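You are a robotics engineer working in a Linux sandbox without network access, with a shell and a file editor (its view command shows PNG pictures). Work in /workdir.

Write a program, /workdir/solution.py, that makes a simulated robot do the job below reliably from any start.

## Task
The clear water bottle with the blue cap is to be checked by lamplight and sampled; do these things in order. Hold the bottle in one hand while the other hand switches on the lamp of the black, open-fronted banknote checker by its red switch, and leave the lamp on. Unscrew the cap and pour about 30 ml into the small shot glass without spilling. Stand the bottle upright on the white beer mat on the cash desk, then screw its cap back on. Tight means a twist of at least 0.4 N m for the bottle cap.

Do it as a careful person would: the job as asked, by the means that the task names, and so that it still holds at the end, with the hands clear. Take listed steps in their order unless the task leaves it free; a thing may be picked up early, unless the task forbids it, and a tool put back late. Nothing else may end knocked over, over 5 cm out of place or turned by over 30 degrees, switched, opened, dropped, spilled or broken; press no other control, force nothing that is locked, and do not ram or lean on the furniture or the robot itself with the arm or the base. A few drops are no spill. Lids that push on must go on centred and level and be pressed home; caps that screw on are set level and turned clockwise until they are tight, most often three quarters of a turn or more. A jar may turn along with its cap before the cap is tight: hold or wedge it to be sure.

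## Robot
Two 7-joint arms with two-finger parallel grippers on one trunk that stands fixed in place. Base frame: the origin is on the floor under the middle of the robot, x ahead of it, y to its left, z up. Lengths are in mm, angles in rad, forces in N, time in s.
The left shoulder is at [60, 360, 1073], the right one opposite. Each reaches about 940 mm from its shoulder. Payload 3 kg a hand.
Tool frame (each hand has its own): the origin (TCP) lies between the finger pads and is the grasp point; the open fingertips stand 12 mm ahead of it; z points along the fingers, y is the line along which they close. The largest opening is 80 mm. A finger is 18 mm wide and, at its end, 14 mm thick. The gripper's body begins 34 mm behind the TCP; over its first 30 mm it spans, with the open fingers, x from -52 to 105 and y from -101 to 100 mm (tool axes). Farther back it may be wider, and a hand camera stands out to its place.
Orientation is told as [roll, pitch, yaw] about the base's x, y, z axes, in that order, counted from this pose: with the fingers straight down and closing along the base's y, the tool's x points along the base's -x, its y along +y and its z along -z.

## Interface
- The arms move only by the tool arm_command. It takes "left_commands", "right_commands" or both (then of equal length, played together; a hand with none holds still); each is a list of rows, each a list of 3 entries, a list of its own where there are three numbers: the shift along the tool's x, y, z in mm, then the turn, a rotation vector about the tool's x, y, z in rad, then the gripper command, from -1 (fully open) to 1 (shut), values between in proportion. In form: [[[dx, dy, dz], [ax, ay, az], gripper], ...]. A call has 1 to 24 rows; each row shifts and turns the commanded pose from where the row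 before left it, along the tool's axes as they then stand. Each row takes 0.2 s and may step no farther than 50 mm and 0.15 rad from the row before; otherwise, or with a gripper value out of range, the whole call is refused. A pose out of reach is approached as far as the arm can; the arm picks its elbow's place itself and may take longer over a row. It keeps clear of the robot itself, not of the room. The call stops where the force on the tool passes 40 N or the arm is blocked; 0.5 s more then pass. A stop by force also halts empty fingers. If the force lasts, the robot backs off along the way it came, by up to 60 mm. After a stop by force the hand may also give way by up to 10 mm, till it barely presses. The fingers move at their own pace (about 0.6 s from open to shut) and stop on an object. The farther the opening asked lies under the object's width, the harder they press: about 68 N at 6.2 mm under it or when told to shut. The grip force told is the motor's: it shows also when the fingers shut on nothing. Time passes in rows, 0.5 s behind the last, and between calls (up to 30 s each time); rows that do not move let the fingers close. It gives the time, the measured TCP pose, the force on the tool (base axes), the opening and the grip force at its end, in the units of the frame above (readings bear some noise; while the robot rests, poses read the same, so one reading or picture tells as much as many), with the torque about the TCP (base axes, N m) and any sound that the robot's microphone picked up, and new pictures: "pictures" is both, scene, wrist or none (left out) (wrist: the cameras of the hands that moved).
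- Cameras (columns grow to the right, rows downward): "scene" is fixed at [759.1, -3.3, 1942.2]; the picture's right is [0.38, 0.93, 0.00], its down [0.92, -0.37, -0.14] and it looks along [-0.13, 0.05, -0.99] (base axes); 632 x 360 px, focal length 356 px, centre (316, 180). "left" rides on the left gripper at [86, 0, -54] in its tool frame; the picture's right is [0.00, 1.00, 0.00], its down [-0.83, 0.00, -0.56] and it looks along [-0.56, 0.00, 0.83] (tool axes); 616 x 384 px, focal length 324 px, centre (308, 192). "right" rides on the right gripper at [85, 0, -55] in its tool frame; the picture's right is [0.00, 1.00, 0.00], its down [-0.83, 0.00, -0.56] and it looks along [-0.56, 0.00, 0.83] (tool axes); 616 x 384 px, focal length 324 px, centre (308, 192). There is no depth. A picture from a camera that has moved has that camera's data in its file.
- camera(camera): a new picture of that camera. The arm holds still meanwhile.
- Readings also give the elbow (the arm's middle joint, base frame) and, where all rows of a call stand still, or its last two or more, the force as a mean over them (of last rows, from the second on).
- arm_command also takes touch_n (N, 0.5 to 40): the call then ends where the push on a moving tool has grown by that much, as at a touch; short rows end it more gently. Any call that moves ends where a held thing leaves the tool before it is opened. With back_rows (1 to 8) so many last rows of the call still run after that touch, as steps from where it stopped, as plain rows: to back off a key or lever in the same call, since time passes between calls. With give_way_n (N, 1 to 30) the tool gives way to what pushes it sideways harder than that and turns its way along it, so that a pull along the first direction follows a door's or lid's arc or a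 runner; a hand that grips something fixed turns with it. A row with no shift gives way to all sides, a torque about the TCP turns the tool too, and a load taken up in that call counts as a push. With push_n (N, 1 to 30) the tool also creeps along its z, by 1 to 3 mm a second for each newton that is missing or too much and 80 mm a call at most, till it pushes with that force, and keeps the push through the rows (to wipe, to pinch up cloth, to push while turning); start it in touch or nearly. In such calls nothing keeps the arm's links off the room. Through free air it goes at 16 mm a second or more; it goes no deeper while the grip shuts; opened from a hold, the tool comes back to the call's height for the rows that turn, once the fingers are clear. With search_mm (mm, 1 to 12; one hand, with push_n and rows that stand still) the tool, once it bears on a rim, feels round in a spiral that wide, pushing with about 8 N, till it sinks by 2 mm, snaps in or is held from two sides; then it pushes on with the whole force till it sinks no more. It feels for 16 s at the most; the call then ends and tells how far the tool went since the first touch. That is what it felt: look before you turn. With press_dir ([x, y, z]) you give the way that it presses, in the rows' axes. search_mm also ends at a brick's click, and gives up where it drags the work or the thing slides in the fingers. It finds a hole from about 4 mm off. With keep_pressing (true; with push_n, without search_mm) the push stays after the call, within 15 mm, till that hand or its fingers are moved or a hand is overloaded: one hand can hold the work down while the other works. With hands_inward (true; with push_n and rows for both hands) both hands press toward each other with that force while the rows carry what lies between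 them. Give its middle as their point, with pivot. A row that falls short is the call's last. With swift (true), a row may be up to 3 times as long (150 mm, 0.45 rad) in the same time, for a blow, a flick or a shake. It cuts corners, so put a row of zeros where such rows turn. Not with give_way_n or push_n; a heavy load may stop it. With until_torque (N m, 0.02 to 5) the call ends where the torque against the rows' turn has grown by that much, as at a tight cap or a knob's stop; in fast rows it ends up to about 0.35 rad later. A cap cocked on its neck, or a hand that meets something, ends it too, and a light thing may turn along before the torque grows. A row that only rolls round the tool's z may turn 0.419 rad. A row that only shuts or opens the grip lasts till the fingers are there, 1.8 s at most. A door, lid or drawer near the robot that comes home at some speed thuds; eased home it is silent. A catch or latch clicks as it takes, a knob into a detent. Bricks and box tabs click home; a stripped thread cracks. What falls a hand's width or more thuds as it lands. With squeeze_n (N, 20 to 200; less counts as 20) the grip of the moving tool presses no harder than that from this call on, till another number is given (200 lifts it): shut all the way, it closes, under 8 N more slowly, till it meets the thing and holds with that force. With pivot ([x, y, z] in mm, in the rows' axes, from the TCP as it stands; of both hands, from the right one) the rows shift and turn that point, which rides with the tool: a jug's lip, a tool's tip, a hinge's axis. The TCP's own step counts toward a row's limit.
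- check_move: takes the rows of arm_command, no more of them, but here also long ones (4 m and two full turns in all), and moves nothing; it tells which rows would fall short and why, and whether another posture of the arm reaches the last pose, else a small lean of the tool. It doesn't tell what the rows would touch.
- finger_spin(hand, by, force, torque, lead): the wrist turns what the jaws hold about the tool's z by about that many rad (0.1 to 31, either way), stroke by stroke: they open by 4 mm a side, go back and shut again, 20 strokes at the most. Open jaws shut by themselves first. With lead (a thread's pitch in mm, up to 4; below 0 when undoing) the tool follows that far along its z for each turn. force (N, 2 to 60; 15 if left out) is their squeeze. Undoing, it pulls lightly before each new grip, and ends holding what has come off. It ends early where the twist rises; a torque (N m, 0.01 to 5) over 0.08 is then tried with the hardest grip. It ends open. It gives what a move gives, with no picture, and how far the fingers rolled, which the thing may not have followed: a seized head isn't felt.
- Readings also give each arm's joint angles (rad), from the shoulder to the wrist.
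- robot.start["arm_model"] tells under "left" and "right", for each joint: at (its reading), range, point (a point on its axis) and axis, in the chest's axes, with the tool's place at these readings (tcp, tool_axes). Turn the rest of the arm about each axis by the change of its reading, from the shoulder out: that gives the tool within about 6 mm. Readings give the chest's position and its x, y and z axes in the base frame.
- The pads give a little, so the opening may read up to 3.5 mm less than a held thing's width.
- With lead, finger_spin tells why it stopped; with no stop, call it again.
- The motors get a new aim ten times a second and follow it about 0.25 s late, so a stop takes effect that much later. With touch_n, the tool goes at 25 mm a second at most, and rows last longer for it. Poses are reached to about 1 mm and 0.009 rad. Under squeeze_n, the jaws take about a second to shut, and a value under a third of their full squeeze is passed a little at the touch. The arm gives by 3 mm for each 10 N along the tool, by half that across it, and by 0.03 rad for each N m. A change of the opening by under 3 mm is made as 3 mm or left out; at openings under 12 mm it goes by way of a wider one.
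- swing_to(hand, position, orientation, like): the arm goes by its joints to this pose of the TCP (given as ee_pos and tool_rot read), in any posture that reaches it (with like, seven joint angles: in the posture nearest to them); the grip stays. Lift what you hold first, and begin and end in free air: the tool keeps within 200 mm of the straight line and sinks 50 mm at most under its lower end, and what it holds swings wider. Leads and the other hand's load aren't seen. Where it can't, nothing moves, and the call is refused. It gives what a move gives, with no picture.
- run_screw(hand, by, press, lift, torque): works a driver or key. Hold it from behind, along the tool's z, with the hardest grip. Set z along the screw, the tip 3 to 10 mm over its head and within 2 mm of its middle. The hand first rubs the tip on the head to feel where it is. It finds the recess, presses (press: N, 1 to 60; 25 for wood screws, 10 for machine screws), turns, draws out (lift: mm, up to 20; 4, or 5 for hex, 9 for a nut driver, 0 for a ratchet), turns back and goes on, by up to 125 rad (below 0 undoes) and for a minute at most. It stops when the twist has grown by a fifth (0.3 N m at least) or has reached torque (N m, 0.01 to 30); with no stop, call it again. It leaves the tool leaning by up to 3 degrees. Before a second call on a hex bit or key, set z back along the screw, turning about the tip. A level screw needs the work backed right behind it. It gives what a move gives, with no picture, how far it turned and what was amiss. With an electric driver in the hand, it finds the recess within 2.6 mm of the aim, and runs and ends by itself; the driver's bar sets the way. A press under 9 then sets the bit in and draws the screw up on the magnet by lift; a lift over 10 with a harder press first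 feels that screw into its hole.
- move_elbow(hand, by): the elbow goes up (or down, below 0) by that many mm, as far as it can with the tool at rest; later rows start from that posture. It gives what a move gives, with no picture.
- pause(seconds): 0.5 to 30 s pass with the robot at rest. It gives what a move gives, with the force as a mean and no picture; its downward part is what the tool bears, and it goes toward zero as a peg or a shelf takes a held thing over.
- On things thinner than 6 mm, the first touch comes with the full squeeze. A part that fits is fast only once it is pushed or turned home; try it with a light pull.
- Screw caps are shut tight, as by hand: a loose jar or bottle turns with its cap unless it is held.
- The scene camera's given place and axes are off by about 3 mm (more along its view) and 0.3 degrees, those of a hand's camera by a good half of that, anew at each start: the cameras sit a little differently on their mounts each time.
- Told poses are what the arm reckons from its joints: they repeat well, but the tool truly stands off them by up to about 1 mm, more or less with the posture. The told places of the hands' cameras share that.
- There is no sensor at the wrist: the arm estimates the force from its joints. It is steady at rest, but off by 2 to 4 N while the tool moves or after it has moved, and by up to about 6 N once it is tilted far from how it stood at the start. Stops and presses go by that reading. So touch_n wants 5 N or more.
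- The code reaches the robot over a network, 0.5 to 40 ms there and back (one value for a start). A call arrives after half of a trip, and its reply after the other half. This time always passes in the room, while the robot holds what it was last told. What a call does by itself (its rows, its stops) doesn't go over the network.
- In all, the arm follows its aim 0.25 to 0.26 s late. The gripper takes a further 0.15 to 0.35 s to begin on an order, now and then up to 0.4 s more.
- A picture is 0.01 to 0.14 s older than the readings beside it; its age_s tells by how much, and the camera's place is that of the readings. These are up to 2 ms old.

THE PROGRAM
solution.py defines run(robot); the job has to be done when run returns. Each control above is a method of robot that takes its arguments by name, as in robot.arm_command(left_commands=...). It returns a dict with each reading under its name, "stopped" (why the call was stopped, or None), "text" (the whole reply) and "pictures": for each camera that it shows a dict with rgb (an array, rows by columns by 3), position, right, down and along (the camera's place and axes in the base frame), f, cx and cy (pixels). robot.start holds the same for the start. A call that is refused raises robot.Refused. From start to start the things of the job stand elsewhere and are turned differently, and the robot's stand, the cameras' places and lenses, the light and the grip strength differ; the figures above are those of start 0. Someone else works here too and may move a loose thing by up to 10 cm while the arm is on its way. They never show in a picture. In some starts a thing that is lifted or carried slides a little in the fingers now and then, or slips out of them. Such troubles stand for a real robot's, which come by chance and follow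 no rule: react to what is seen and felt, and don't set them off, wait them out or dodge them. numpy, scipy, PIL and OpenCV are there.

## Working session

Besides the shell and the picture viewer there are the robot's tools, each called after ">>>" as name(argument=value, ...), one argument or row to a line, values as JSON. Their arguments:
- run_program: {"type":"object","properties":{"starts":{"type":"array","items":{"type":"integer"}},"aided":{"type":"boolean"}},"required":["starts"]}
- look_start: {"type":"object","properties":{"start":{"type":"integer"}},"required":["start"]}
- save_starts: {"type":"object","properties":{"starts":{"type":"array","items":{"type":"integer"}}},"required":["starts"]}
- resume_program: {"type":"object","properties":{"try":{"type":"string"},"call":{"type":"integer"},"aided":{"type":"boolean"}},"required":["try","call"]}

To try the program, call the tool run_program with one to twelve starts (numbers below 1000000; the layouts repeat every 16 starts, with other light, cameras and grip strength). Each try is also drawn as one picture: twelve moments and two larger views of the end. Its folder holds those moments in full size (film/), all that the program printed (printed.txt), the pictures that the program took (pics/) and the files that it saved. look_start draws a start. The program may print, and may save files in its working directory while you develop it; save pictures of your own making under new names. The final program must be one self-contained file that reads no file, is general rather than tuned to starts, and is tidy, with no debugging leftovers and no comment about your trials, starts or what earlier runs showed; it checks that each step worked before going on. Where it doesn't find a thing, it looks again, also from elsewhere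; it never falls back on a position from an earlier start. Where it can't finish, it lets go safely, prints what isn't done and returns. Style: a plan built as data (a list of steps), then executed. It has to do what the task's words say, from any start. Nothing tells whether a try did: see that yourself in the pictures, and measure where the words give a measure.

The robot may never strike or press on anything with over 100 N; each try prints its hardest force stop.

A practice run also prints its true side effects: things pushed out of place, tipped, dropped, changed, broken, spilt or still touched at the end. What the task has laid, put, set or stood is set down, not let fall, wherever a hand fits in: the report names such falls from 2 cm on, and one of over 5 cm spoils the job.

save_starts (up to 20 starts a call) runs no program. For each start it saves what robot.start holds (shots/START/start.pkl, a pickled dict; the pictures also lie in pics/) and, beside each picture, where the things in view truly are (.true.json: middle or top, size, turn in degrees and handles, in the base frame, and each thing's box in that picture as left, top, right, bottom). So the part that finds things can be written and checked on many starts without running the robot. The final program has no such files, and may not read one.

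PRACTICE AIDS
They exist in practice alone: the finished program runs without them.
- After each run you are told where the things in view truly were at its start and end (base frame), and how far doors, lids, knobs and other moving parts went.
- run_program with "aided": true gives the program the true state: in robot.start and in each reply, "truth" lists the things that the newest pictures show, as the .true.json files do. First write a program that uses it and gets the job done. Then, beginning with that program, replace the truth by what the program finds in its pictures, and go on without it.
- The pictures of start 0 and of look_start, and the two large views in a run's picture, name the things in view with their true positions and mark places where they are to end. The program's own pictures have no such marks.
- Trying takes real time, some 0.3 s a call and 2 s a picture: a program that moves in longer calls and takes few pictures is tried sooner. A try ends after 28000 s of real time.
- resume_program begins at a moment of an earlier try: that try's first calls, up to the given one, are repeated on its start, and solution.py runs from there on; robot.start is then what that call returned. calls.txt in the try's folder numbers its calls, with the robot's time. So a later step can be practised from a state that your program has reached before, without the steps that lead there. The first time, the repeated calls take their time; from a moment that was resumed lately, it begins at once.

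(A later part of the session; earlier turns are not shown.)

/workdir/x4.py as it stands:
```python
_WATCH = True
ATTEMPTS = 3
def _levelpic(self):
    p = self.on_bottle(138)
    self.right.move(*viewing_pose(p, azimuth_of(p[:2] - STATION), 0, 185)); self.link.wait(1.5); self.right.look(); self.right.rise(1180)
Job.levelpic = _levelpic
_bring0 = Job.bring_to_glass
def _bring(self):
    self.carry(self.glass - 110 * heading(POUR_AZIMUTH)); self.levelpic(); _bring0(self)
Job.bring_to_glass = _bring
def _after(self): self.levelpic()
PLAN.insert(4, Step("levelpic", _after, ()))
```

>>> run_program(
  starts=[7,26,29,14,11],
  aided=true,
)

```text
start 7: the program ran to its end; ended at 319 s after 401 calls; force stops 0; side effects: none; picture: runs/019_start7/film.png
truly, at the start (base frame, mm): water bottle middle [793.0, 172.0, 1019.0], turned 3.0 degrees; note checker power switch middle [959.0, -200.0, 1021.0], turned to -25.0 degrees (shut -25.0, open 25.0); shot glass middle [693.0, -236.0, 930.0], turned 152.0 degrees; beer mat middle [605.0, -76.0, 901.0], turned 121.0 degrees; bottle cap middle [793.0, 172.0, 1132.0], turned 3.0 degrees; one-unit coin middle [600.0, 265.0, 901.0], turned -107.0 degrees; card terminal clear key middle [717.0, -301.0, 939.0], slid to -0.0 (shut 0.0, open 3.0); ink pad middle [620.0, 180.0, 906.0], turned -90.0 degrees
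truly, at the end (base frame, mm): water bottle middle [607.0, -84.0, 1021.0], turned -42.0 degrees; note checker power switch middle [959.0, -200.0, 1033.0], turned to 24.9 degrees (shut -25.0, open 25.0); shot glass middle [693.0, -236.0, 930.0], turned 152.0 degrees; beer mat middle [605.0, -76.0, 901.0], turned 121.0 degrees; bottle cap middle [607.0, -84.0, 1134.0], turned -15.0 degrees; ink pad middle [620.0, 180.0, 906.0], turned -90.0 degrees; banknote without a foil stripe middle [750.0, 50.0, 900.0], its own corners [[709.0, 111.0, 900.0], [723.0, -18.0, 900.0], [791.0, -11.0, 900.0], [777.0, 118.0, 900.0]], 100% lying open
truly, parts that move: note checker power switch turns from -25 (shut) to 25 (open) degrees: -25 at the start, -25 to 24.9 on the way, 24.9 at the end; card terminal clear key slides from 0 (shut) to 3 (open) mm: -0 at the start, -0 to -0 on the way, -0 at the end; label printer print key slides from 0 (shut) to 3 (open) mm: -0 at the start, -0 to -0 on the way, -0 at the end; coin counter crank turns from 0 (shut) to 360 (open) degrees: -0 at the start, -0 to -0 on the way, -0 at the end; token drawer slides from 0 (shut) to 336 (open) mm: 0 at the start, 0 to 0 on the way, 0 at the end; card terminal 0 key slides from 0 (shut) to 3 (open) mm: -0 at the start, -0 to -0 on the way, -0 at the end; card terminal 7 key slides from 0 (shut) to 3 (open) mm: -0 at the start, -0 to -0 on the way, -0 at the end; card terminal 1 key slides from 0 (shut) to 3 (open) mm: -0 at the start, -0 to -0 on the way, -0 at the end
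The glass holds about 25 ml.
Done.

start 26: the program ran to its end; ended at 329 s after 386 calls; force stops 0; side effects: none; picture: runs/019_start26/film.png
truly, at the start (base frame, mm): water bottle middle [801.0, 337.0, 1019.0], turned 63.0 degrees; note checker power switch middle [959.0, -50.0, 1021.0], turned to -25.0 degrees (shut -25.0, open 25.0); shot glass middle [630.0, -105.0, 930.0], turned -80.0 degrees; beer mat middle [649.0, 29.0, 901.0], turned -148.0 degrees; till coffee key middle [800.0, -370.0, 1085.0], slid to -0.0 (shut 0.0, open 3.0); card terminal 0 key middle [717.0, -180.0, 939.0], slid to -0.0 (shut 0.0, open 3.0); card terminal OK key middle [717.0, -209.0, 939.0], slid to -0.0 (shut 0.0, open 3.0); card terminal clear key middle [717.0, -151.0, 939.0], slid to -0.0 (shut 0.0, open 3.0); till soda key middle [800.0, -425.0, 1085.0], slid to -0.0 (shut 0.0, open 3.0); card terminal 8 key middle [744.0, -180.0, 939.0], slid to -0.0 (shut 0.0, open 3.0); card terminal 9 key middle [744.0, -209.0, 939.0], slid to -0.0 (shut 0.0, open 3.0); card terminal 7 key middle [744.0, -151.0, 939.0], slid to -0.0 (shut 0.0, open 3.0); payment card middle [610.0, -220.0, 900.0], turned -90.0 degrees; card terminal 5 key middle [771.0, -180.0, 939.0], slid to -0.0 (shut 0.0, open 3.0); card terminal 6 key middle [771.0, -209.0, 939.0], slid to -0.0 (shut 0.0, open 3.0); card terminal 4 key middle [771.0, -151.0, 939.0], slid to -0.0 (shut 0.0, open 3.0)
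truly, at the end (base frame, mm): water bottle middle [645.0, 30.0, 1021.0], turned 16.0 degrees; note checker power switch middle [959.0, -50.0, 1033.0], turned to 24.9 degrees (shut -25.0, open 25.0); shot glass middle [630.0, -105.0, 930.0], turned -80.0 degrees; beer mat middle [649.0, 29.0, 901.0], turned -148.0 degrees; bottle cap middle [645.0, 30.0, 1134.0], turned 33.0 degrees; card terminal clear key middle [717.0, -151.0, 939.0], slid to -0.0 (shut 0.0, open 3.0); card terminal 0 key middle [717.0, -180.0, 939.0], slid to -0.0 (shut 0.0, open 3.0); card terminal 7 key middle [744.0, -151.0, 939.0], slid to -0.0 (shut 0.0, open 3.0); card terminal OK key middle [717.0, -209.0, 939.0], slid to -0.0 (shut 0.0, open 3.0); card terminal 8 key middle [744.0, -180.0, 939.0], slid to -0.0 (shut 0.0, open 3.0); coin counter crank middle [847.0, 225.0, 945.0], turned to -0.0 degrees (shut 0.0, open 360.0); banknote without a foil stripe middle [750.0, 200.0, 900.0], its own corners [[709.0, 261.0, 900.0], [723.0, 132.0, 900.0], [791.0, 139.0, 900.0], [777.0, 268.0, 900.0]], 100% lying open; payment card middle [610.0, -220.0, 900.0], turned -90.0 degrees; card terminal 4 key middle [771.0, -151.0, 939.0], slid to -0.0 (shut 0.0, open 3.0); card terminal 9 key middle [744.0, -209.0, 939.0], slid to -0.0 (shut 0.0, open 3.0); banknote middle [770.0, 40.0, 900.0], its own corners [[742.0, 108.0, 900.0], [730.0, -22.0, 900.0], [798.0, -27.0, 901.0], [809.0, 102.0, 900.0]], 100% lying open
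truly, parts that move: note checker power switch turns from -25 (shut) to 25 (open) degrees: -25 at the start, -25 to 24.9 on the way, 24.9 at the end; till coffee key slides from 0 (shut) to 3 (open) mm: -0 at the start, -0 to -0 on the way, -0 at the end; card terminal 0 key slides from 0 (shut) to 3 (open) mm: -0 at the start, -0 to -0 on the way, -0 at the end; card terminal OK key slides from 0 (shut) to 3 (open) mm: -0 at the start, -0 to -0 on the way, -0 at the end; card terminal clear key slides from 0 (shut) to 3 (open) mm: -0 at the start, -0 to -0 on the way, -0 at the end; till soda key slides from 0 (shut) to 3 (open) mm: -0 at the start, -0 to -0 on the way, -0 at the end; card terminal 8 key slides from 0 (shut) to 3 (open) mm: -0 at the start, -0 to -0 on the way, -0 at the end; card terminal 9 key slides from 0 (shut) to 3 (open) mm: -0 at the start, -0 to -0 on the way, -0 at the end
The glass holds about 29 ml.
levelpic: the right hand fell short of its aim
levelpic: the right hand fell short of its aim
Done.

start 29: the program ran to its end; ended at 293 s after 373 calls; force stops 0; side effects: none; picture: runs/019_start29/film.png
truly, at the start (base frame, mm): water bottle middle [730.0, 203.0, 1019.0], turned 32.0 degrees; note checker power switch middle [959.0, -200.0, 1021.0], turned to -25.0 degrees (shut -25.0, open 25.0); shot glass middle [564.0, -216.0, 930.0], turned 127.0 degrees; beer mat middle [670.0, -204.0, 901.0], turned 95.0 degrees; bottle cap middle [730.0, 203.0, 1132.0], turned 32.0 degrees
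truly, at the end (base frame, mm): water bottle middle [670.0, -207.0, 1021.0], turned -13.0 degrees; note checker power switch middle [959.0, -200.0, 1033.0], turned to 24.9 degrees (shut -25.0, open 25.0); shot glass middle [564.0, -216.0, 930.0], turned 127.0 degrees; beer mat middle [670.0, -204.0, 901.0], turned 95.0 degrees; bottle cap middle [670.0, -207.0, 1134.0], turned -13.0 degrees; card terminal clear key middle [717.0, -301.0, 939.0], slid to -0.0 (shut 0.0, open 3.0); card terminal 0 key middle [717.0, -330.0, 939.0], slid to -0.0 (shut 0.0, open 3.0); card terminal 7 key middle [744.0, -301.0, 939.0], slid to -0.0 (shut 0.0, open 3.0); banknote middle [770.0, -110.0, 900.0], its own corners [[742.0, -42.0, 900.0], [730.0, -172.0, 900.0], [798.0, -178.0, 901.0], [810.0, -48.0, 900.0]], 100% lying open; card terminal OK key middle [717.0, -359.0, 939.0], slid to -0.0 (shut 0.0, open 3.0); card terminal 8 key middle [744.0, -330.0, 939.0], slid to -0.0 (shut 0.0, open 3.0); card terminal 4 key middle [771.0, -301.0, 939.0], slid to -0.0 (shut 0.0, open 3.0); payment card middle [610.0, -370.0, 900.0], turned -90.0 degrees; card terminal 9 key middle [744.0, -359.0, 939.0], slid to -0.0 (shut 0.0, open 3.0)
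truly, parts that move: note checker power switch turns from -25 (shut) to 25 (open) degrees: -25 at the start, -25 to 24.9 on the way, 24.9 at the end; label printer print key slides from 0 (shut) to 3 (open) mm: -0 at the start, -0 to -0 on the way, -0 at the end; coin counter crank turns from 0 (shut) to 360 (open) degrees: -0 at the start, -0 to -0 on the way, -0 at the end; token drawer slides from 0 (shut) to 336 (open) mm: 0 at the start, 0 to 0 on the way, 0 at the end; card terminal clear key slides from 0 (shut) to 3 (open) mm: -0 at the start, -0 to -0 on the way, -0 at the end; card terminal 1 key slides from 0 (shut) to 3 (open) mm: -0 at the start, -0 to -0 on the way, -0 at the end; card terminal 4 key slides from 0 (shut) to 3 (open) mm: -0 at the start, -0 to -0 on the way, -0 at the end; card terminal 2 key slides from 0 (shut) to 3 (open) mm: -0 at the start, -0 to -0 on the way, -0 at the end
The glass holds about 30 ml.
Done.

start 14: the program ran to its end; ended at 284 s after 347 calls; force stops 0; side effects: none; picture: runs/019_start14/film.png
truly, at the start (base frame, mm): water bottle middle [579.0, 135.0, 1019.0], turned 110.0 degrees; note checker power switch middle [959.0, -100.0, 1021.0], turned to -25.0 degrees (shut -25.0, open 25.0); shot glass middle [653.0, -78.0, 930.0], turned 168.0 degrees; beer mat middle [603.0, -178.0, 901.0], turned -154.0 degrees; bottle cap middle [579.0, 135.0, 1132.0], turned 110.0 degrees; card terminal clear key middle [717.0, -201.0, 939.0], slid to -0.0 (shut 0.0, open 3.0); card terminal 0 key middle [717.0, -230.0, 939.0], slid to -0.0 (shut 0.0, open 3.0); card terminal OK key middle [717.0, -259.0, 939.0], slid to -0.0 (shut 0.0, open 3.0); card terminal 7 key middle [744.0,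 -201.0, 939.0], slid to -0.0 (shut 0.0, open 3.0); till coffee key middle [800.0, -420.0, 1085.0], slid to -0.0 (shut 0.0, open 3.0); ink pad middle [620.0, 280.0, 906.0], turned -90.0 degrees; card terminal 8 key middle [744.0, -230.0, 939.0], slid to -0.0 (shut 0.0, open 3.0); payment card middle [610.0, -270.0, 900.0], turned -90.0 degrees; card terminal 9 key middle [744.0, -259.0, 939.0], slid to -0.0 (shut 0.0, open 3.0); card terminal 4 key middle [771.0, -201.0, 939.0], slid to -0.0 (shut 0.0, open 3.0); one-unit coin middle [600.0, 365.0, 901.0], turned -107.0 degrees
truly, at the end (base frame, mm): water bottle middle [602.0, -175.0, 1021.0], turned 86.0 degrees; note checker power switch middle [960.0, -100.0, 1033.0], turned to 24.9 degrees (shut -25.0, open 25.0); shot glass middle [653.0, -78.0, 930.0], turned 168.0 degrees; beer mat middle [603.0, -178.0, 901.0], turned -154.0 degrees; bottle cap middle [602.0, -175.0, 1134.0], turned 87.0 degrees; card terminal clear key middle [717.0, -201.0, 939.0], slid to -0.0 (shut 0.0, open 3.0); card terminal 7 key middle [744.0, -201.0, 939.0], slid to -0.0 (shut 0.0, open 3.0); card terminal 0 key middle [717.0, -230.0, 939.0], slid to -0.0 (shut 0.0, open 3.0); payment card middle [610.0, -270.0, 900.0], turned -90.0 degrees; card terminal 8 key middle [744.0, -230.0, 939.0], slid to -0.0 (shut 0.0, open 3.0); card terminal 4 key middle [771.0, -201.0, 939.0], slid to -0.0 (shut 0.0, open 3.0); card terminal OK key middle [717.0, -259.0, 939.0], slid to -0.0 (shut 0.0, open 3.0); card terminal 5 key middle [771.0, -230.0, 939.0], slid to -0.0 (shut 0.0, open 3.0); card terminal 9 key middle [744.0, -259.0, 939.0], slid to -0.0 (shut 0.0, open 3.0); card terminal 1 key middle [798.0, -201.0, 939.0], slid to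 -0.0 (shut 0.0, open 3.0)
truly, parts that move: note checker power switch turns from -25 (shut) to 25 (open) degrees: -25 at the start, -25 to 24.9 on the way, 24.9 at the end; card terminal clear key slides from 0 (shut) to 3 (open) mm: -0 at the start, -0 to -0 on the way, -0 at the end; card terminal 0 key slides from 0 (shut) to 3 (open) mm: -0 at the start, -0 to -0 on the way, -0 at the end; card terminal OK key slides from 0 (shut) to 3 (open) mm: -0 at the start, -0 to -0 on the way, -0 at the end; card terminal 7 key slides from 0 (shut) to 3 (open) mm: -0 at the start, -0 to -0 on the way, -0 at the end; till coffee key slides from 0 (shut) to 3 (open) mm: -0 at the start, -0 to -0 on the way, -0 at the end; card terminal 8 key slides from 0 (shut) to 3 (open) mm: -0 at the start, -0 to -0 on the way, -0 at the end; card terminal 9 key slides from 0 (shut) to 3 (open) mm: -0 at the start, -0 to -0 on the way, -0 at the end
The glass holds about 32 ml.
Done.

start 11: the program ran to its end; ended at 295 s after 346 calls; force stops 0; side effects: none; picture: runs/019_start11/film.png
truly, at the start (base frame, mm): water bottle middle [804.0, 274.0, 1019.0], turned -179.0 degrees; note checker power switch middle [959.0, -100.0, 1021.0], turned to -25.0 degrees (shut -25.0, open 25.0); shot glass middle [622.0, -56.0, 930.0], turned 142.0 degrees; beer mat middle [569.0, 162.0, 901.0], turned -97.0 degrees; bottle cap middle [804.0, 274.0, 1132.0], turned -179.0 degrees; ink pad middle [620.0, 280.0, 906.0], turned -90.0 degrees; one-unit coin middle [600.0, 365.0, 901.0], turned -107.0 degrees; one-unit coin middle [600.0, 400.0, 901.0], turned -60.0 degrees; brass token middle [640.0, 400.0, 901.0], turned -88.0 degrees; two-unit coin middle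 [600.0, 435.0, 901.0], turned 15.0 degrees; brass token middle [640.0, 435.0, 901.0], turned 59.0 degrees; card terminal clear key middle [717.0, -201.0, 939.0], slid to -0.0 (shut 0.0, open 3.0); two-unit coin middle [600.0, 470.0, 901.0], turned 170.0 degrees; card terminal 0 key middle [717.0, -230.0, 939.0], slid to -0.0 (shut 0.0, open 3.0); half-unit coin middle [640.0, 470.0, 901.0], turned 31.0 degrees; card terminal 7 key middle [744.0, -201.0, 939.0], slid to -0.0 (shut 0.0, open 3.0)
truly, at the end (base frame, mm): water bottle middle [562.0, 162.0, 1021.0], turned 129.0 degrees; note checker power switch middle [959.0, -100.0, 1033.0], turned to 24.9 degrees (shut -25.0, open 25.0); shot glass middle [622.0, -56.0, 930.0], turned 142.0 degrees; beer mat middle [569.0, 162.0, 901.0], turned -97.0 degrees; bottle cap middle [562.0, 162.0, 1134.0], turned 149.0 degrees; ink pad middle [620.0, 280.0, 906.0], turned -90.0 degrees; banknote without a foil stripe middle [750.0, 150.0, 900.0], its own corners [[709.0, 211.0, 900.0], [723.0, 82.0, 900.0], [791.0, 89.0, 900.0], [777.0, 218.0, 900.0]], 100% lying open; one-unit coin middle [600.0, 365.0, 901.0], turned -107.0 degrees; coin counter crank middle [847.0, 175.0, 945.0], turned to -0.0 degrees (shut 0.0, open 360.0); one-unit coin middle [600.0, 400.0, 901.0], turned -60.0 degrees; brass token middle [640.0, 400.0, 901.0], turned -88.0 degrees; banknote middle [770.0, -10.0, 900.0], its own corners [[742.0, 58.0, 900.0], [730.0, -72.0, 900.0], [798.0, -78.0, 901.0], [810.0, 52.0, 900.0]], 100% lying open; two-unit coin middle [600.0, 435.0, 901.0], turned 15.0 degrees; brass token middle [640.0, 435.0, 901.0], turned 59.0 degrees; two-unit coin middle [600.0, 470.0, 901.0], turned 170.0 degrees; rubber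 stamp middle [740.0, 450.0, 939.0], turned 90.0 degrees
truly, parts that move: note checker power switch turns from -25 (shut) to 25 (open) degrees: -25 at the start, -25 to 24.9 on the way, 24.9 at the end; card terminal clear key slides from 0 (shut) to 3 (open) mm: -0 at the start, -0 to -0 on the way, -0 at the end; card terminal 0 key slides from 0 (shut) to 3 (open) mm: -0 at the start, -0 to -0 on the way, -0 at the end; card terminal 7 key slides from 0 (shut) to 3 (open) mm: -0 at the start, -0 to -0 on the way, -0 at the end; label printer print key slides from 0 (shut) to 3 (open) mm: -0 at the start, -0 to -0 on the way, -0 at the end; card terminal OK key slides from 0 (shut) to 3 (open) mm: -0 at the start, -0 to -0 on the way, -0 at the end; card terminal 8 key slides from 0 (shut) to 3 (open) mm: -0 at the start, -0 to -0 on the way, -0 at the end; coin counter crank turns from 0 (shut) to 360 (open) degrees: -0 at the start, -0 to -0 on the way, -0 at the end
The glass holds about 30 ml.
clear the hands: the right hand fell short of its aim
clear the hands: the right hand fell short of its aim
clear the hands: the right hand fell short of its aim
letting go: the right hand fell short of its aim
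Not done: clear the hands
```

```bash
cd /workdir && ls | head -100 && wc -l p0_head.py p1_vision.py p2_arm.py p3_job.py dev.py x4.py && cat lg.sh ev.sh build.sh
```

```text
__pycache__
build.sh
dev.py
dv.py
e1.py
e2.py
e3.py
e4.py
e5.py
e6.py
e7.py
ev.sh
inhand.py
kin.py
lg.sh
lib.py
mont.py
p0_head.py
p1_vision.py
p2_arm.py
p3_job.py
p3_old.py
p3_v2.py
pics
runs
shots
solution.py
st.py
start0
t1.py
t2.py
t3.py
t4.py
t5.py
t6.py
tk5.py
tv1.py
tv10.py
tv11.py
tv12.py
tv13.py
tv14.py
tv15.py
tv16.py
tv17.py
tv2.py
tv3.py
tv4.py
tv5.py
tv6.py
tv7.py
tv8.py
tv9.py
v
vis.py
x1.py
x2.py
x3.py
x4.py
x5.py
x6.py
   81 p0_head.py
  165 p1_vision.py
  162 p2_arm.py
  516 p3_job.py
   77 dev.py
   12 x4.py
 1013 total
#!/bin/bash
# lg.sh RUN_startN FROM TO : compact log between call numbers
awk -v a=$2 -v b=$3 '/^[0-9]/{n=$1} n>=a&&n<=b' runs/$1/log.txt | sed -e 's/stopped in row/ROW/' -e 's/; the commanded pose.*//' -e 's/ q \[.* \([-0-9.]*\) *\] / q7 \1 /' -e 's/ arm_c / /' -e 's/  */ /g' -e 's/le cap/cap/' -e 's/\.0 / /g'| awk '/^ true/{printf " |%s",$0; next}{printf "\n%s",$0}' | cut -c1-${4:-260} | head -70; echo
#!/bin/bash
# ev.sh RUN : slides and moves per start
for d in runs/$1_start*; do echo "== $d"; grep -v "^   true\|^    " $d/log.txt | awk '/!!/{if($0!~/power switch/){split(p,a," "); print a[1],a[2],a[3],$0}; next}{p=$0}' | sed 's/  */ /g' | cut -c1-150 | head -${2:-8}; done
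#!/bin/bash
# build.sh [extra files]: final = no args
cat p0_head.py p1_vision.py p2_arm.py p3_job.py "$@" > solution.py && python3 -m py_compile solution.py && wc -l solution.py
```

```bash
cd /workdir && cat p0_head.py p1_vision.py
```

```text
"""Check a water bottle by lamplight, pour a 30 ml sample, and stand it on the mat with its cap tight.

The left hand holds the bottle throughout. The right hand works the lamp's switch and the cap, and its
camera watches the shot glass fill. Lengths are in mm, angles in degrees, places in the base frame.
"""
import time
from collections import namedtuple

import cv2
import numpy as np
from scipy.spatial.transform import Rotation

UP = np.array([0.0, 0.0, 1.0])
LEVEL = np.eye(3)[:2]
DESK = 900.0
DESK_MIDDLE, DESK_REACH = (710, 50), (190, 450)

# The bottle: radii, and heights over its base.
BOTTLE_R, CAP_R = 34.0, 16.2
BAND_H, GRASP_H, RING_H, CAP_H, MOUTH_H = 111.0, 118.0, 222.0, 232.0, 238.0

# The shot glass, outside and inside; the mat; the lamp's lever.
GLASS_H, RIM_R = 60.0, 22.3
FLOOR_H, FLOOR_R, BRIM_R = 9.0, 15.0, 21.2
MAT_R, MAT_H = 48.0, 2.0
LEVER_Z = DESK + 124.5

SAMPLE_ML = 30.0
TIGHT_NM = 0.75


class Trouble(Exception):
    """A step did not go as planned."""


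# ---------------------------------------------------------------- geometry

def unit(v):
    return np.asarray(v, float) / np.linalg.norm(v)


def heading(azimuth):
    return np.array([np.cos(np.radians(azimuth)), np.sin(np.radians(azimuth)), 0.0])


def azimuth_of(v):
    return float(np.degrees(np.arctan2(v[1], v[0])))


def at_height(p, z):
    return np.array([p[0], p[1], z], float)


def gap(a, b):
    """The distance between two places, seen from above."""
    return float(np.hypot(a[0] - b[0], a[1] - b[1]))


def turn(axis, degrees):
    return Rotation.from_rotvec(unit(axis) * np.radians(degrees)).as_matrix()


def turn_between(a, b):
    """The rotation vector, in the axes of a, that leads from axes a to axes b."""
    return Rotation.from_matrix(a.T @ b).as_rotvec()


def meeting_point(rays):
    """The point nearest to some rays, each given by two of its points."""
    across = [np.eye(3) - np.outer(unit(b - a), unit(b - a)) for a, b in rays]
    return np.linalg.solve(sum(across), sum(m @ a for m, (a, _) in zip(across, rays)))


def inner_radius(height):
    return FLOOR_R + (BRIM_R - FLOOR_R) * (height - FLOOR_H) / (GLASS_H - FLOOR_H)


def millilitres(height):
    """What the shot glass holds when the water stands this high over the desk."""
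    r = inner_radius(height)
    return np.pi / 3 * (height - FLOOR_H) * (FLOOR_R ** 2 + FLOOR_R * r + r ** 2) / 1000


# ---------------------------------------------------------------- seeing

# A round mark by which a thing is found: the tone that it shows, its radius, the width of its line (none
# for the edge of a solid patch), how many degrees of it show on either side of its nearest point, the
# heights of its near and far halves, and the least score that counts as a sighting.
Mark = namedtuple("Mark", "tone radius line arc heights least")
MAT = Mark("white", MAT_R, 0, 175, (0, 0), 0.72)
MAT_FRONT = Mark("white", MAT_R, 0, 95, (0, 0), 0.6)
RIM = Mark("pale", RIM_R, 2.0, 175, (0, 0), 0.58)
LOW_RIM = Mark("pale", RIM_R, 2.0, 175, (0, 0), 0.22)
BAND = Mark("blue", BOTTLE_R, 8.0, 65, (0, 0), 0.4)
RING = Mark("blue", 15.2, 2.8, 85, (0, 0), 0.5)
SHUT_CAP = Mark("blue", CAP_R, 0, 175, (-11, 7.5), 0.55)


class View:
    """A picture with its camera, and the tones that pick out the things of the job."""

    def __init__(self, picture):
        self.position = np.asarray(picture["position"], float)
        self.axes = np.array([picture["right"], picture["down"], picture["along"]], float)
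        self.f = float(picture["f"])
        self.centre = np.array([picture["cx"], picture["cy"]], float) - 0.5
        self.rgb = cv2.GaussianBlur(np.asarray(picture["rgb"], np.float32), (0, 0), 0.6)
        self.log = np.log(self.rgb + 8)
        r, g, b = cv2.split(self.log)
        pale = np.minimum(np.minimum(r, g), b)
        blue = (g - r > 0.0) & (b - r > 0.3) & (b - g > 0.08)
        # Each tone: a measure in units of a clear contrast, and where the colour is truly that.
        self.tones = {"white": (pale / 0.8, pale > 4.3), "pale": (pale / 0.3, pale > 3.0),
                      "blue": ((b - 1.5 * r) / 0.8, cv2.dilate(blue.astype(np.uint8), np.ones((3, 3))))}
        self.red = (r - g > 1.0) & (r - b > 1.0) & (r > 3.9)
        self.violet = (b - g > 0.5) & (b - r > 0.2) & (b > 4.8)

    def project(self, points):
        q = (np.asarray(points, float) - self.position) @ self.axes.T
        return self.centre + self.f * q[..., :2] / np.maximum(q[..., 2:], 1e-3)

    def on_level(self, pixel, z):
        """Where a pixel's ray meets the height z."""
        ray = np.append((np.asarray(pixel) - self.centre) / self.f, 1) @ self.axes
        return self.position + ray * (z - self.position[2]) / min(ray[2], -1e-3)

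    def pixel_size(self, place):
        return max((place - self.position) @ self.axes[2], 50) / self.f

    def sample(self, image, points):
        return at_pixels(image, self.project(points))


def at_pixels(image, uv):
    """An image's values at a table of pixels; NaN outside the picture."""
    return cv2.remap(image.astype(np.float32, copy=False), uv.astype(np.float32), None,
                     cv2.INTER_LINEAR, borderValue=(np.nan,) * 4)


def patches(mask):
    """The pixels (column, row) of each patch of a mask that the picture's edge does not cut."""
    count, labels, stats, _ = cv2.connectedComponentsWithStats(mask.astype(np.uint8))
    return [np.argwhere(labels == k)[:, ::-1].astype(np.float32)
            for k, (x, y, w, h, area) in enumerate(stats)
            if k and area >= 12 and x and y and x + w < mask.shape[1] and y + h < mask.shape[0]]


def is_solid(pixels):
    return len(pixels) > 0.8 * cv2.contourArea(cv2.convexHull(pixels))


def mark_scores(view, mark, centres, axis):
    """For each of some centres, the share of a mark's outline that shows there."""
    toward = np.cross(axis, np.cross(view.position - centres, axis))
    toward = (toward / (np.linalg.norm(toward, axis=1, keepdims=True) + 1e-9))[:, None]
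    aside = np.cross(axis, toward)
    low, high = mark.heights
    outline = [(a, low if abs(a) < 90 else high) for a in np.linspace(-mark.arc, mark.arc, 36)]
    outline += [(a, h) for a in (-90, 90) for h in np.arange(low + 3, high, 2.5)]
    angles, heights = np.array(outline).T[..., None]
    cos, sin = np.cos(np.radians(angles)), np.sin(np.radians(angles))
    points = centres[:, None] + mark.radius * (cos * toward + sin * aside) + heights * axis
    uv = view.project(points)
    along = view.project(points + cos * aside - sin * toward) - uv
    outward = along[..., ::-1] * [-1, 1] / (np.linalg.norm(along, axis=2, keepdims=True) + 1e-9)
    outward *= np.sign((view.position - centres) @ axis)[:, None, None] * max(
        1.5, (mark.line / 2 + 1.1) / view.pixel_size(centres.mean(axis=0)))
    measure, true_colour = view.tones[mark.tone]
    inner, outer = at_pixels(measure, uv - outward), at_pixels(measure, uv + outward)
    contrast = at_pixels(measure, uv) - np.maximum(inner, outer) if mark.line else inner - outer
    coloured = at_pixels(true_colour, uv if mark.line else uv - outward)
    return np.nan_to_num(np.tanh(contrast).clip(-0.3) * (0.3 + 0.7 * coloured)).mean(axis=1)


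def find_mark(view, mark, guess, reach, axis=UP, plane=LEVEL):
    """The centre of a mark, in a plane through a guess and within reach of it; None if it does not show."""
    def grid(middle, half_widths, step):
        steps = [np.arange(-half, half + step / 2, step) for half in np.broadcast_to(half_widths, 2)]
        return middle + np.stack(np.meshgrid(*steps), axis=-1).reshape(-1, 2) @ plane

    centres = grid(guess, reach, 1.0 if np.max(reach) < 50 else 2.0)
    scores = np.concatenate([mark_scores(view, mark, part, axis)
                             for part in np.array_split(centres, len(centres) // 5000 + 1)])
    centres = grid(centres[np.argmax(scores)], 3, 0.25)
    scores = mark_scores(view, mark, centres, axis)
    view.score = scores.max()
    if scores.max() < mark.least:
        return None
    return np.average(centres, axis=0, weights=(scores - 0.93 * scores.max()).clip(0))


def find_on_desk(view, mark, height, near=DESK_MIDDLE, reach=DESK_REACH):
    """Where a thing stands that shows a mark at a height: near a place, or anywhere on the desk."""
    found = find_mark(view, mark, at_height(near, DESK + height), reach)
    return None if found is None else at_height(found, DESK)


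def top_mark(capped):
    """The mark on the bottle's top, and its height over the bottle's base."""
    return (SHUT_CAP, CAP_H) if capped else (RING, RING_H)


def find_bottle(view, capped, *where):
    return find_on_desk(view, *top_mark(capped), *where)


def find_glass(view, *where):
    return find_on_desk(view, RIM, GLASS_H, *where)


def find_mat(view, *where):
    return find_on_desk(view, MAT, MAT_H, *where)


def find_lever(view):
    """The middle of the lamp's lever: the solid red patch of its size that lies on black."""
    found = []
    for pixels in patches(view.red):
        place = view.on_level(pixels.mean(axis=0), LEVER_Z)
        area = len(pixels) * view.pixel_size(place) ** 2
        if 800 < place[0] < 1100 and abs(place[1]) < 350 and 300 < area < 2000 and is_solid(pixels):
            x0, y0 = np.maximum(pixels.min(axis=0) - 4, 0).astype(int)
            x1, y1 = (pixels.max(axis=0) + 5).astype(int)
            found.append((np.percentile(view.rgb[y0:y1, x0:x1].max(axis=2), 20), place))
    darkness, place = min(found, key=lambda f: f[0], default=(255, None))
    return place if darkness < 60 else None


def lamp_glows(view, lever):
    """Whether violet light shows along the checker's head, to the left of its lever."""
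    y, z = np.meshgrid(np.arange(10, 140, 2), np.arange(-48, 22, 1))
    return np.nansum(view.sample(view.violet, lever + np.stack([np.full(y.shape, 12), y, z], axis=-1))) > 60


def water_level(view, before, glass, old_level):
    """How high the water stands in the glass. It changes the look of the far wall over its whole width,
    up to a sharp edge; drops and the stream change only patches of it."""
    heights = np.arange(old_level - 2, GLASS_H - 4, 0.25)
    away = azimuth_of(glass - view.position)
    arc = np.array([heading(away + a) for a in np.degrees(np.arcsin(np.linspace(-0.92, 0.92, 41)))])
    wall = glass + heights[:, None, None] * UP + inner_radius(heights)[:, None, None] * arc
    exposure = np.median(view.log - before.log, axis=(0, 1))
    change = np.abs(view.sample(view.log, wall) - before.sample(before.log, wall) - exposure).max(axis=2)
    wet = np.interp(change, [0.1, 0.4], [0, 1]).mean(axis=1)
    edge = np.convolve(np.pad(wet, (6, 5), "edge"), np.repeat([-1, 1], 6) / 6, "valid")
    return max(heights[np.argmax(np.cumsum(wet - 0.55) + 20 * edge)], old_level)
```

```bash
cd /workdir && cat p2_arm.py
```

```text
# ---------------------------------------------------------------- moving

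FINGERS_DOWN = np.diag([-1.0, 1.0, -1.0])
CAMERA_PLACE, CAMERA_LEAN = np.array([86.0, 0.0, -54.0]), 34.2
ROW_S, MAX_ROWS = 0.2, 24


def tool_axes(azimuth, dip=90.0, camera_up=False):
    """The tool's axes with the fingers pointing at an azimuth and dipped below the level."""
    c, s = np.cos(np.radians(dip)), np.sin(np.radians(dip))
    z = c * heading(azimuth) - s * UP
    x = (s * heading(azimuth) + c * UP) * (1 if camera_up else -1)
    return np.column_stack([x, np.cross(z, x), z])


def viewing_pose(target, azimuth, dip, distance):
    """The tool's pose in which its camera looks at a target."""
    axes = tool_axes(azimuth, dip + CAMERA_LEAN)
    return target - distance * tool_axes(azimuth, dip)[:, 2] - axes @ CAMERA_PLACE, axes


def roll_pitch_yaw(axes):
    m = axes @ FINGERS_DOWN
    level = np.hypot(m[0, 0], m[1, 0])
    if level < 1e-6:
        return [0.0, float(np.arctan2(-m[2, 0], level)), float(np.arctan2(-m[0, 1], m[1, 1]))]
    return [float(a) for a in np.arctan2([m[2, 1], -m[2, 0], m[1, 0]], [m[2, 2], level, m[0, 0]])]


class Link:
    """The robot, with its latest readings."""

    def __init__(self, robot):
        self.robot, self.readings = robot, robot.start

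    def call(self, control, **arguments):
        try:
            self.readings = getattr(self.robot, control)(**arguments)
        except self.robot.Refused as refusal:
            raise Trouble(f"{control} was refused: {refusal}") from None
        return self.readings["stopped"]

    def look(self, camera):
        return View(self.robot.camera(camera=camera)["pictures"][camera])

    def wait(self, seconds):
        self.call("pause", seconds=seconds)


class Arm:
    """One arm. It keeps the commanded pose (place, axes) and turns paths in the base frame into rows."""

    def __init__(self, link, side):
        self.link, self.side, self.jaws = link, side, -1.0
        self.place, self.axes = self.pose()

    def read(self, name):
        return np.array(self.link.readings[f"{self.side}_{name}"], float)

    def pose(self):
        return self.read("ee_pos"), Rotation.from_euler("xyz", self.read("tool_rot")).as_matrix() @ FINGERS_DOWN

    def wrist(self):
        """The last joint's reading."""
        return np.degrees(self.read("joint angles")[6])

    def plumb(self):
        """The tool's axes as they are turned now, with the fingers straight down."""
        return tool_axes(azimuth_of(-self.axes[:, 0]))

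    def look(self):
        return self.link.look(self.side)

    def call(self, control, **arguments):
        """A control that leaves the tool at a pose of its own making."""
        stopped = self.link.call(control, **arguments)
        self.place, self.axes = self.pose()
        return stopped

    def follow(self, poses, **options):
        """One row to each pose. With options that feel for something, the reason for a stop is returned."""
        if len(poses) > MAX_ROWS:
            return self.follow(poses[:MAX_ROWS], **options) or self.follow(poses[MAX_ROWS:], **options)
        rows = [[(axes.T @ (aim - place)).tolist(), turn_between(axes, aim_axes).tolist(), self.jaws]
                for (place, axes), (aim, aim_axes) in zip([(self.place, self.axes)] + poses, poses)]
        aim, aim_axes = poses[-1]
        stopped = self.call("arm_command", **{f"{self.side}_commands": rows}, **options)
        if options.keys() & {"touch_n", "push_n", "until_torque"}:
            return stopped
        if stopped:
            raise Trouble(f"the {self.side} hand was stopped: {stopped}")
        if np.linalg.norm(self.place - aim) > 8 or np.linalg.norm(turn_between(self.axes, aim_axes)) > 0.06:
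            raise Trouble(f"the {self.side} hand fell short of its aim")
        self.place, self.axes = aim, aim_axes
        return None

    def glide(self, path, seconds, **options):
        """Follow path(0..1), starting and ending gently."""
        s = np.linspace(0, 1, int(np.clip(np.ceil(seconds / ROW_S), 2, MAX_ROWS)) + 1)[1:]
        return self.follow([path(k) for k in s * s * (3 - 2 * s)], **options)

    def move(self, place, axes=None, speed=150.0, spin=26.0, **options):
        """Go straight to a pose, at a mean speed in mm and degrees a second."""
        axes = self.axes if axes is None else axes
        self.place, self.axes = origin, start = self.pose()
        shift = np.asarray(place, float) - origin
        twist = turn_between(start, axes)
        seconds = max(np.linalg.norm(shift) / speed, np.degrees(np.linalg.norm(twist)) / spin)
        legs = int(seconds / (ROW_S * MAX_ROWS)) + 1
        for leg in range(legs):
            def path(k):
                part = (leg + k) / legs
                return origin + part * shift, start @ Rotation.from_rotvec(part * twist).as_matrix()
            stopped = self.glide(path, seconds / legs, **options)
            if stopped:
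                return stopped
        return None

    def settle(self, place, axes=None, **options):
        """Move, and make up for what the arm is still off by."""
        self.move(place, axes, **options)
        for _ in range(2):
            if np.linalg.norm(self.pose()[0] - place) > 0.8:
                self.move(place)

    def rise(self, z, **options):
        if self.place[2] < z - 1:
            self.move(at_height(self.place, z), **options)

    def roll(self, degrees, advance=0.0, step=18.0, **options):
        """Turn about the fingers' axis, clockwise as the hand sees it, going forward along that axis."""
        count = int(np.ceil(abs(degrees) / step))
        parts = np.arange(1, count + 1) / max(count, 1)
        poses = [(self.place + k * advance * self.axes[:, 2], self.axes @ turn(UP, k * degrees)) for k in parts]
        return self.follow(poses, **options) if poses else None

    def roll_to(self, wrist, **options):
        return self.roll(wrist - self.wrist(), **options)

    def swing(self, place, axes, like):
        stopped = self.call("swing_to", hand=self.side, position=np.asarray(place, float).tolist(),
                            orientation=roll_pitch_yaw(axes), like=list(like))
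        if stopped:
            raise Trouble(f"the {self.side} arm was stopped in its swing: {stopped}")

    def stand(self, rows=1, **options):
        """Rows in which the tool stands still."""
        return self.call("arm_command", **{f"{self.side}_commands": [[[0, 0, 0], [0, 0, 0], self.jaws]] * rows},
                         **options)

    def open(self, width=80.0):
        self.jaws = 1 - width / 40
        self.stand()

    def shut(self, force=200):
        self.jaws = 1.0
        self.stand(squeeze_n=force)

    def holds(self, width):
        return self.jaws > 0 and abs(self.read("width") - width) < 4.5
```

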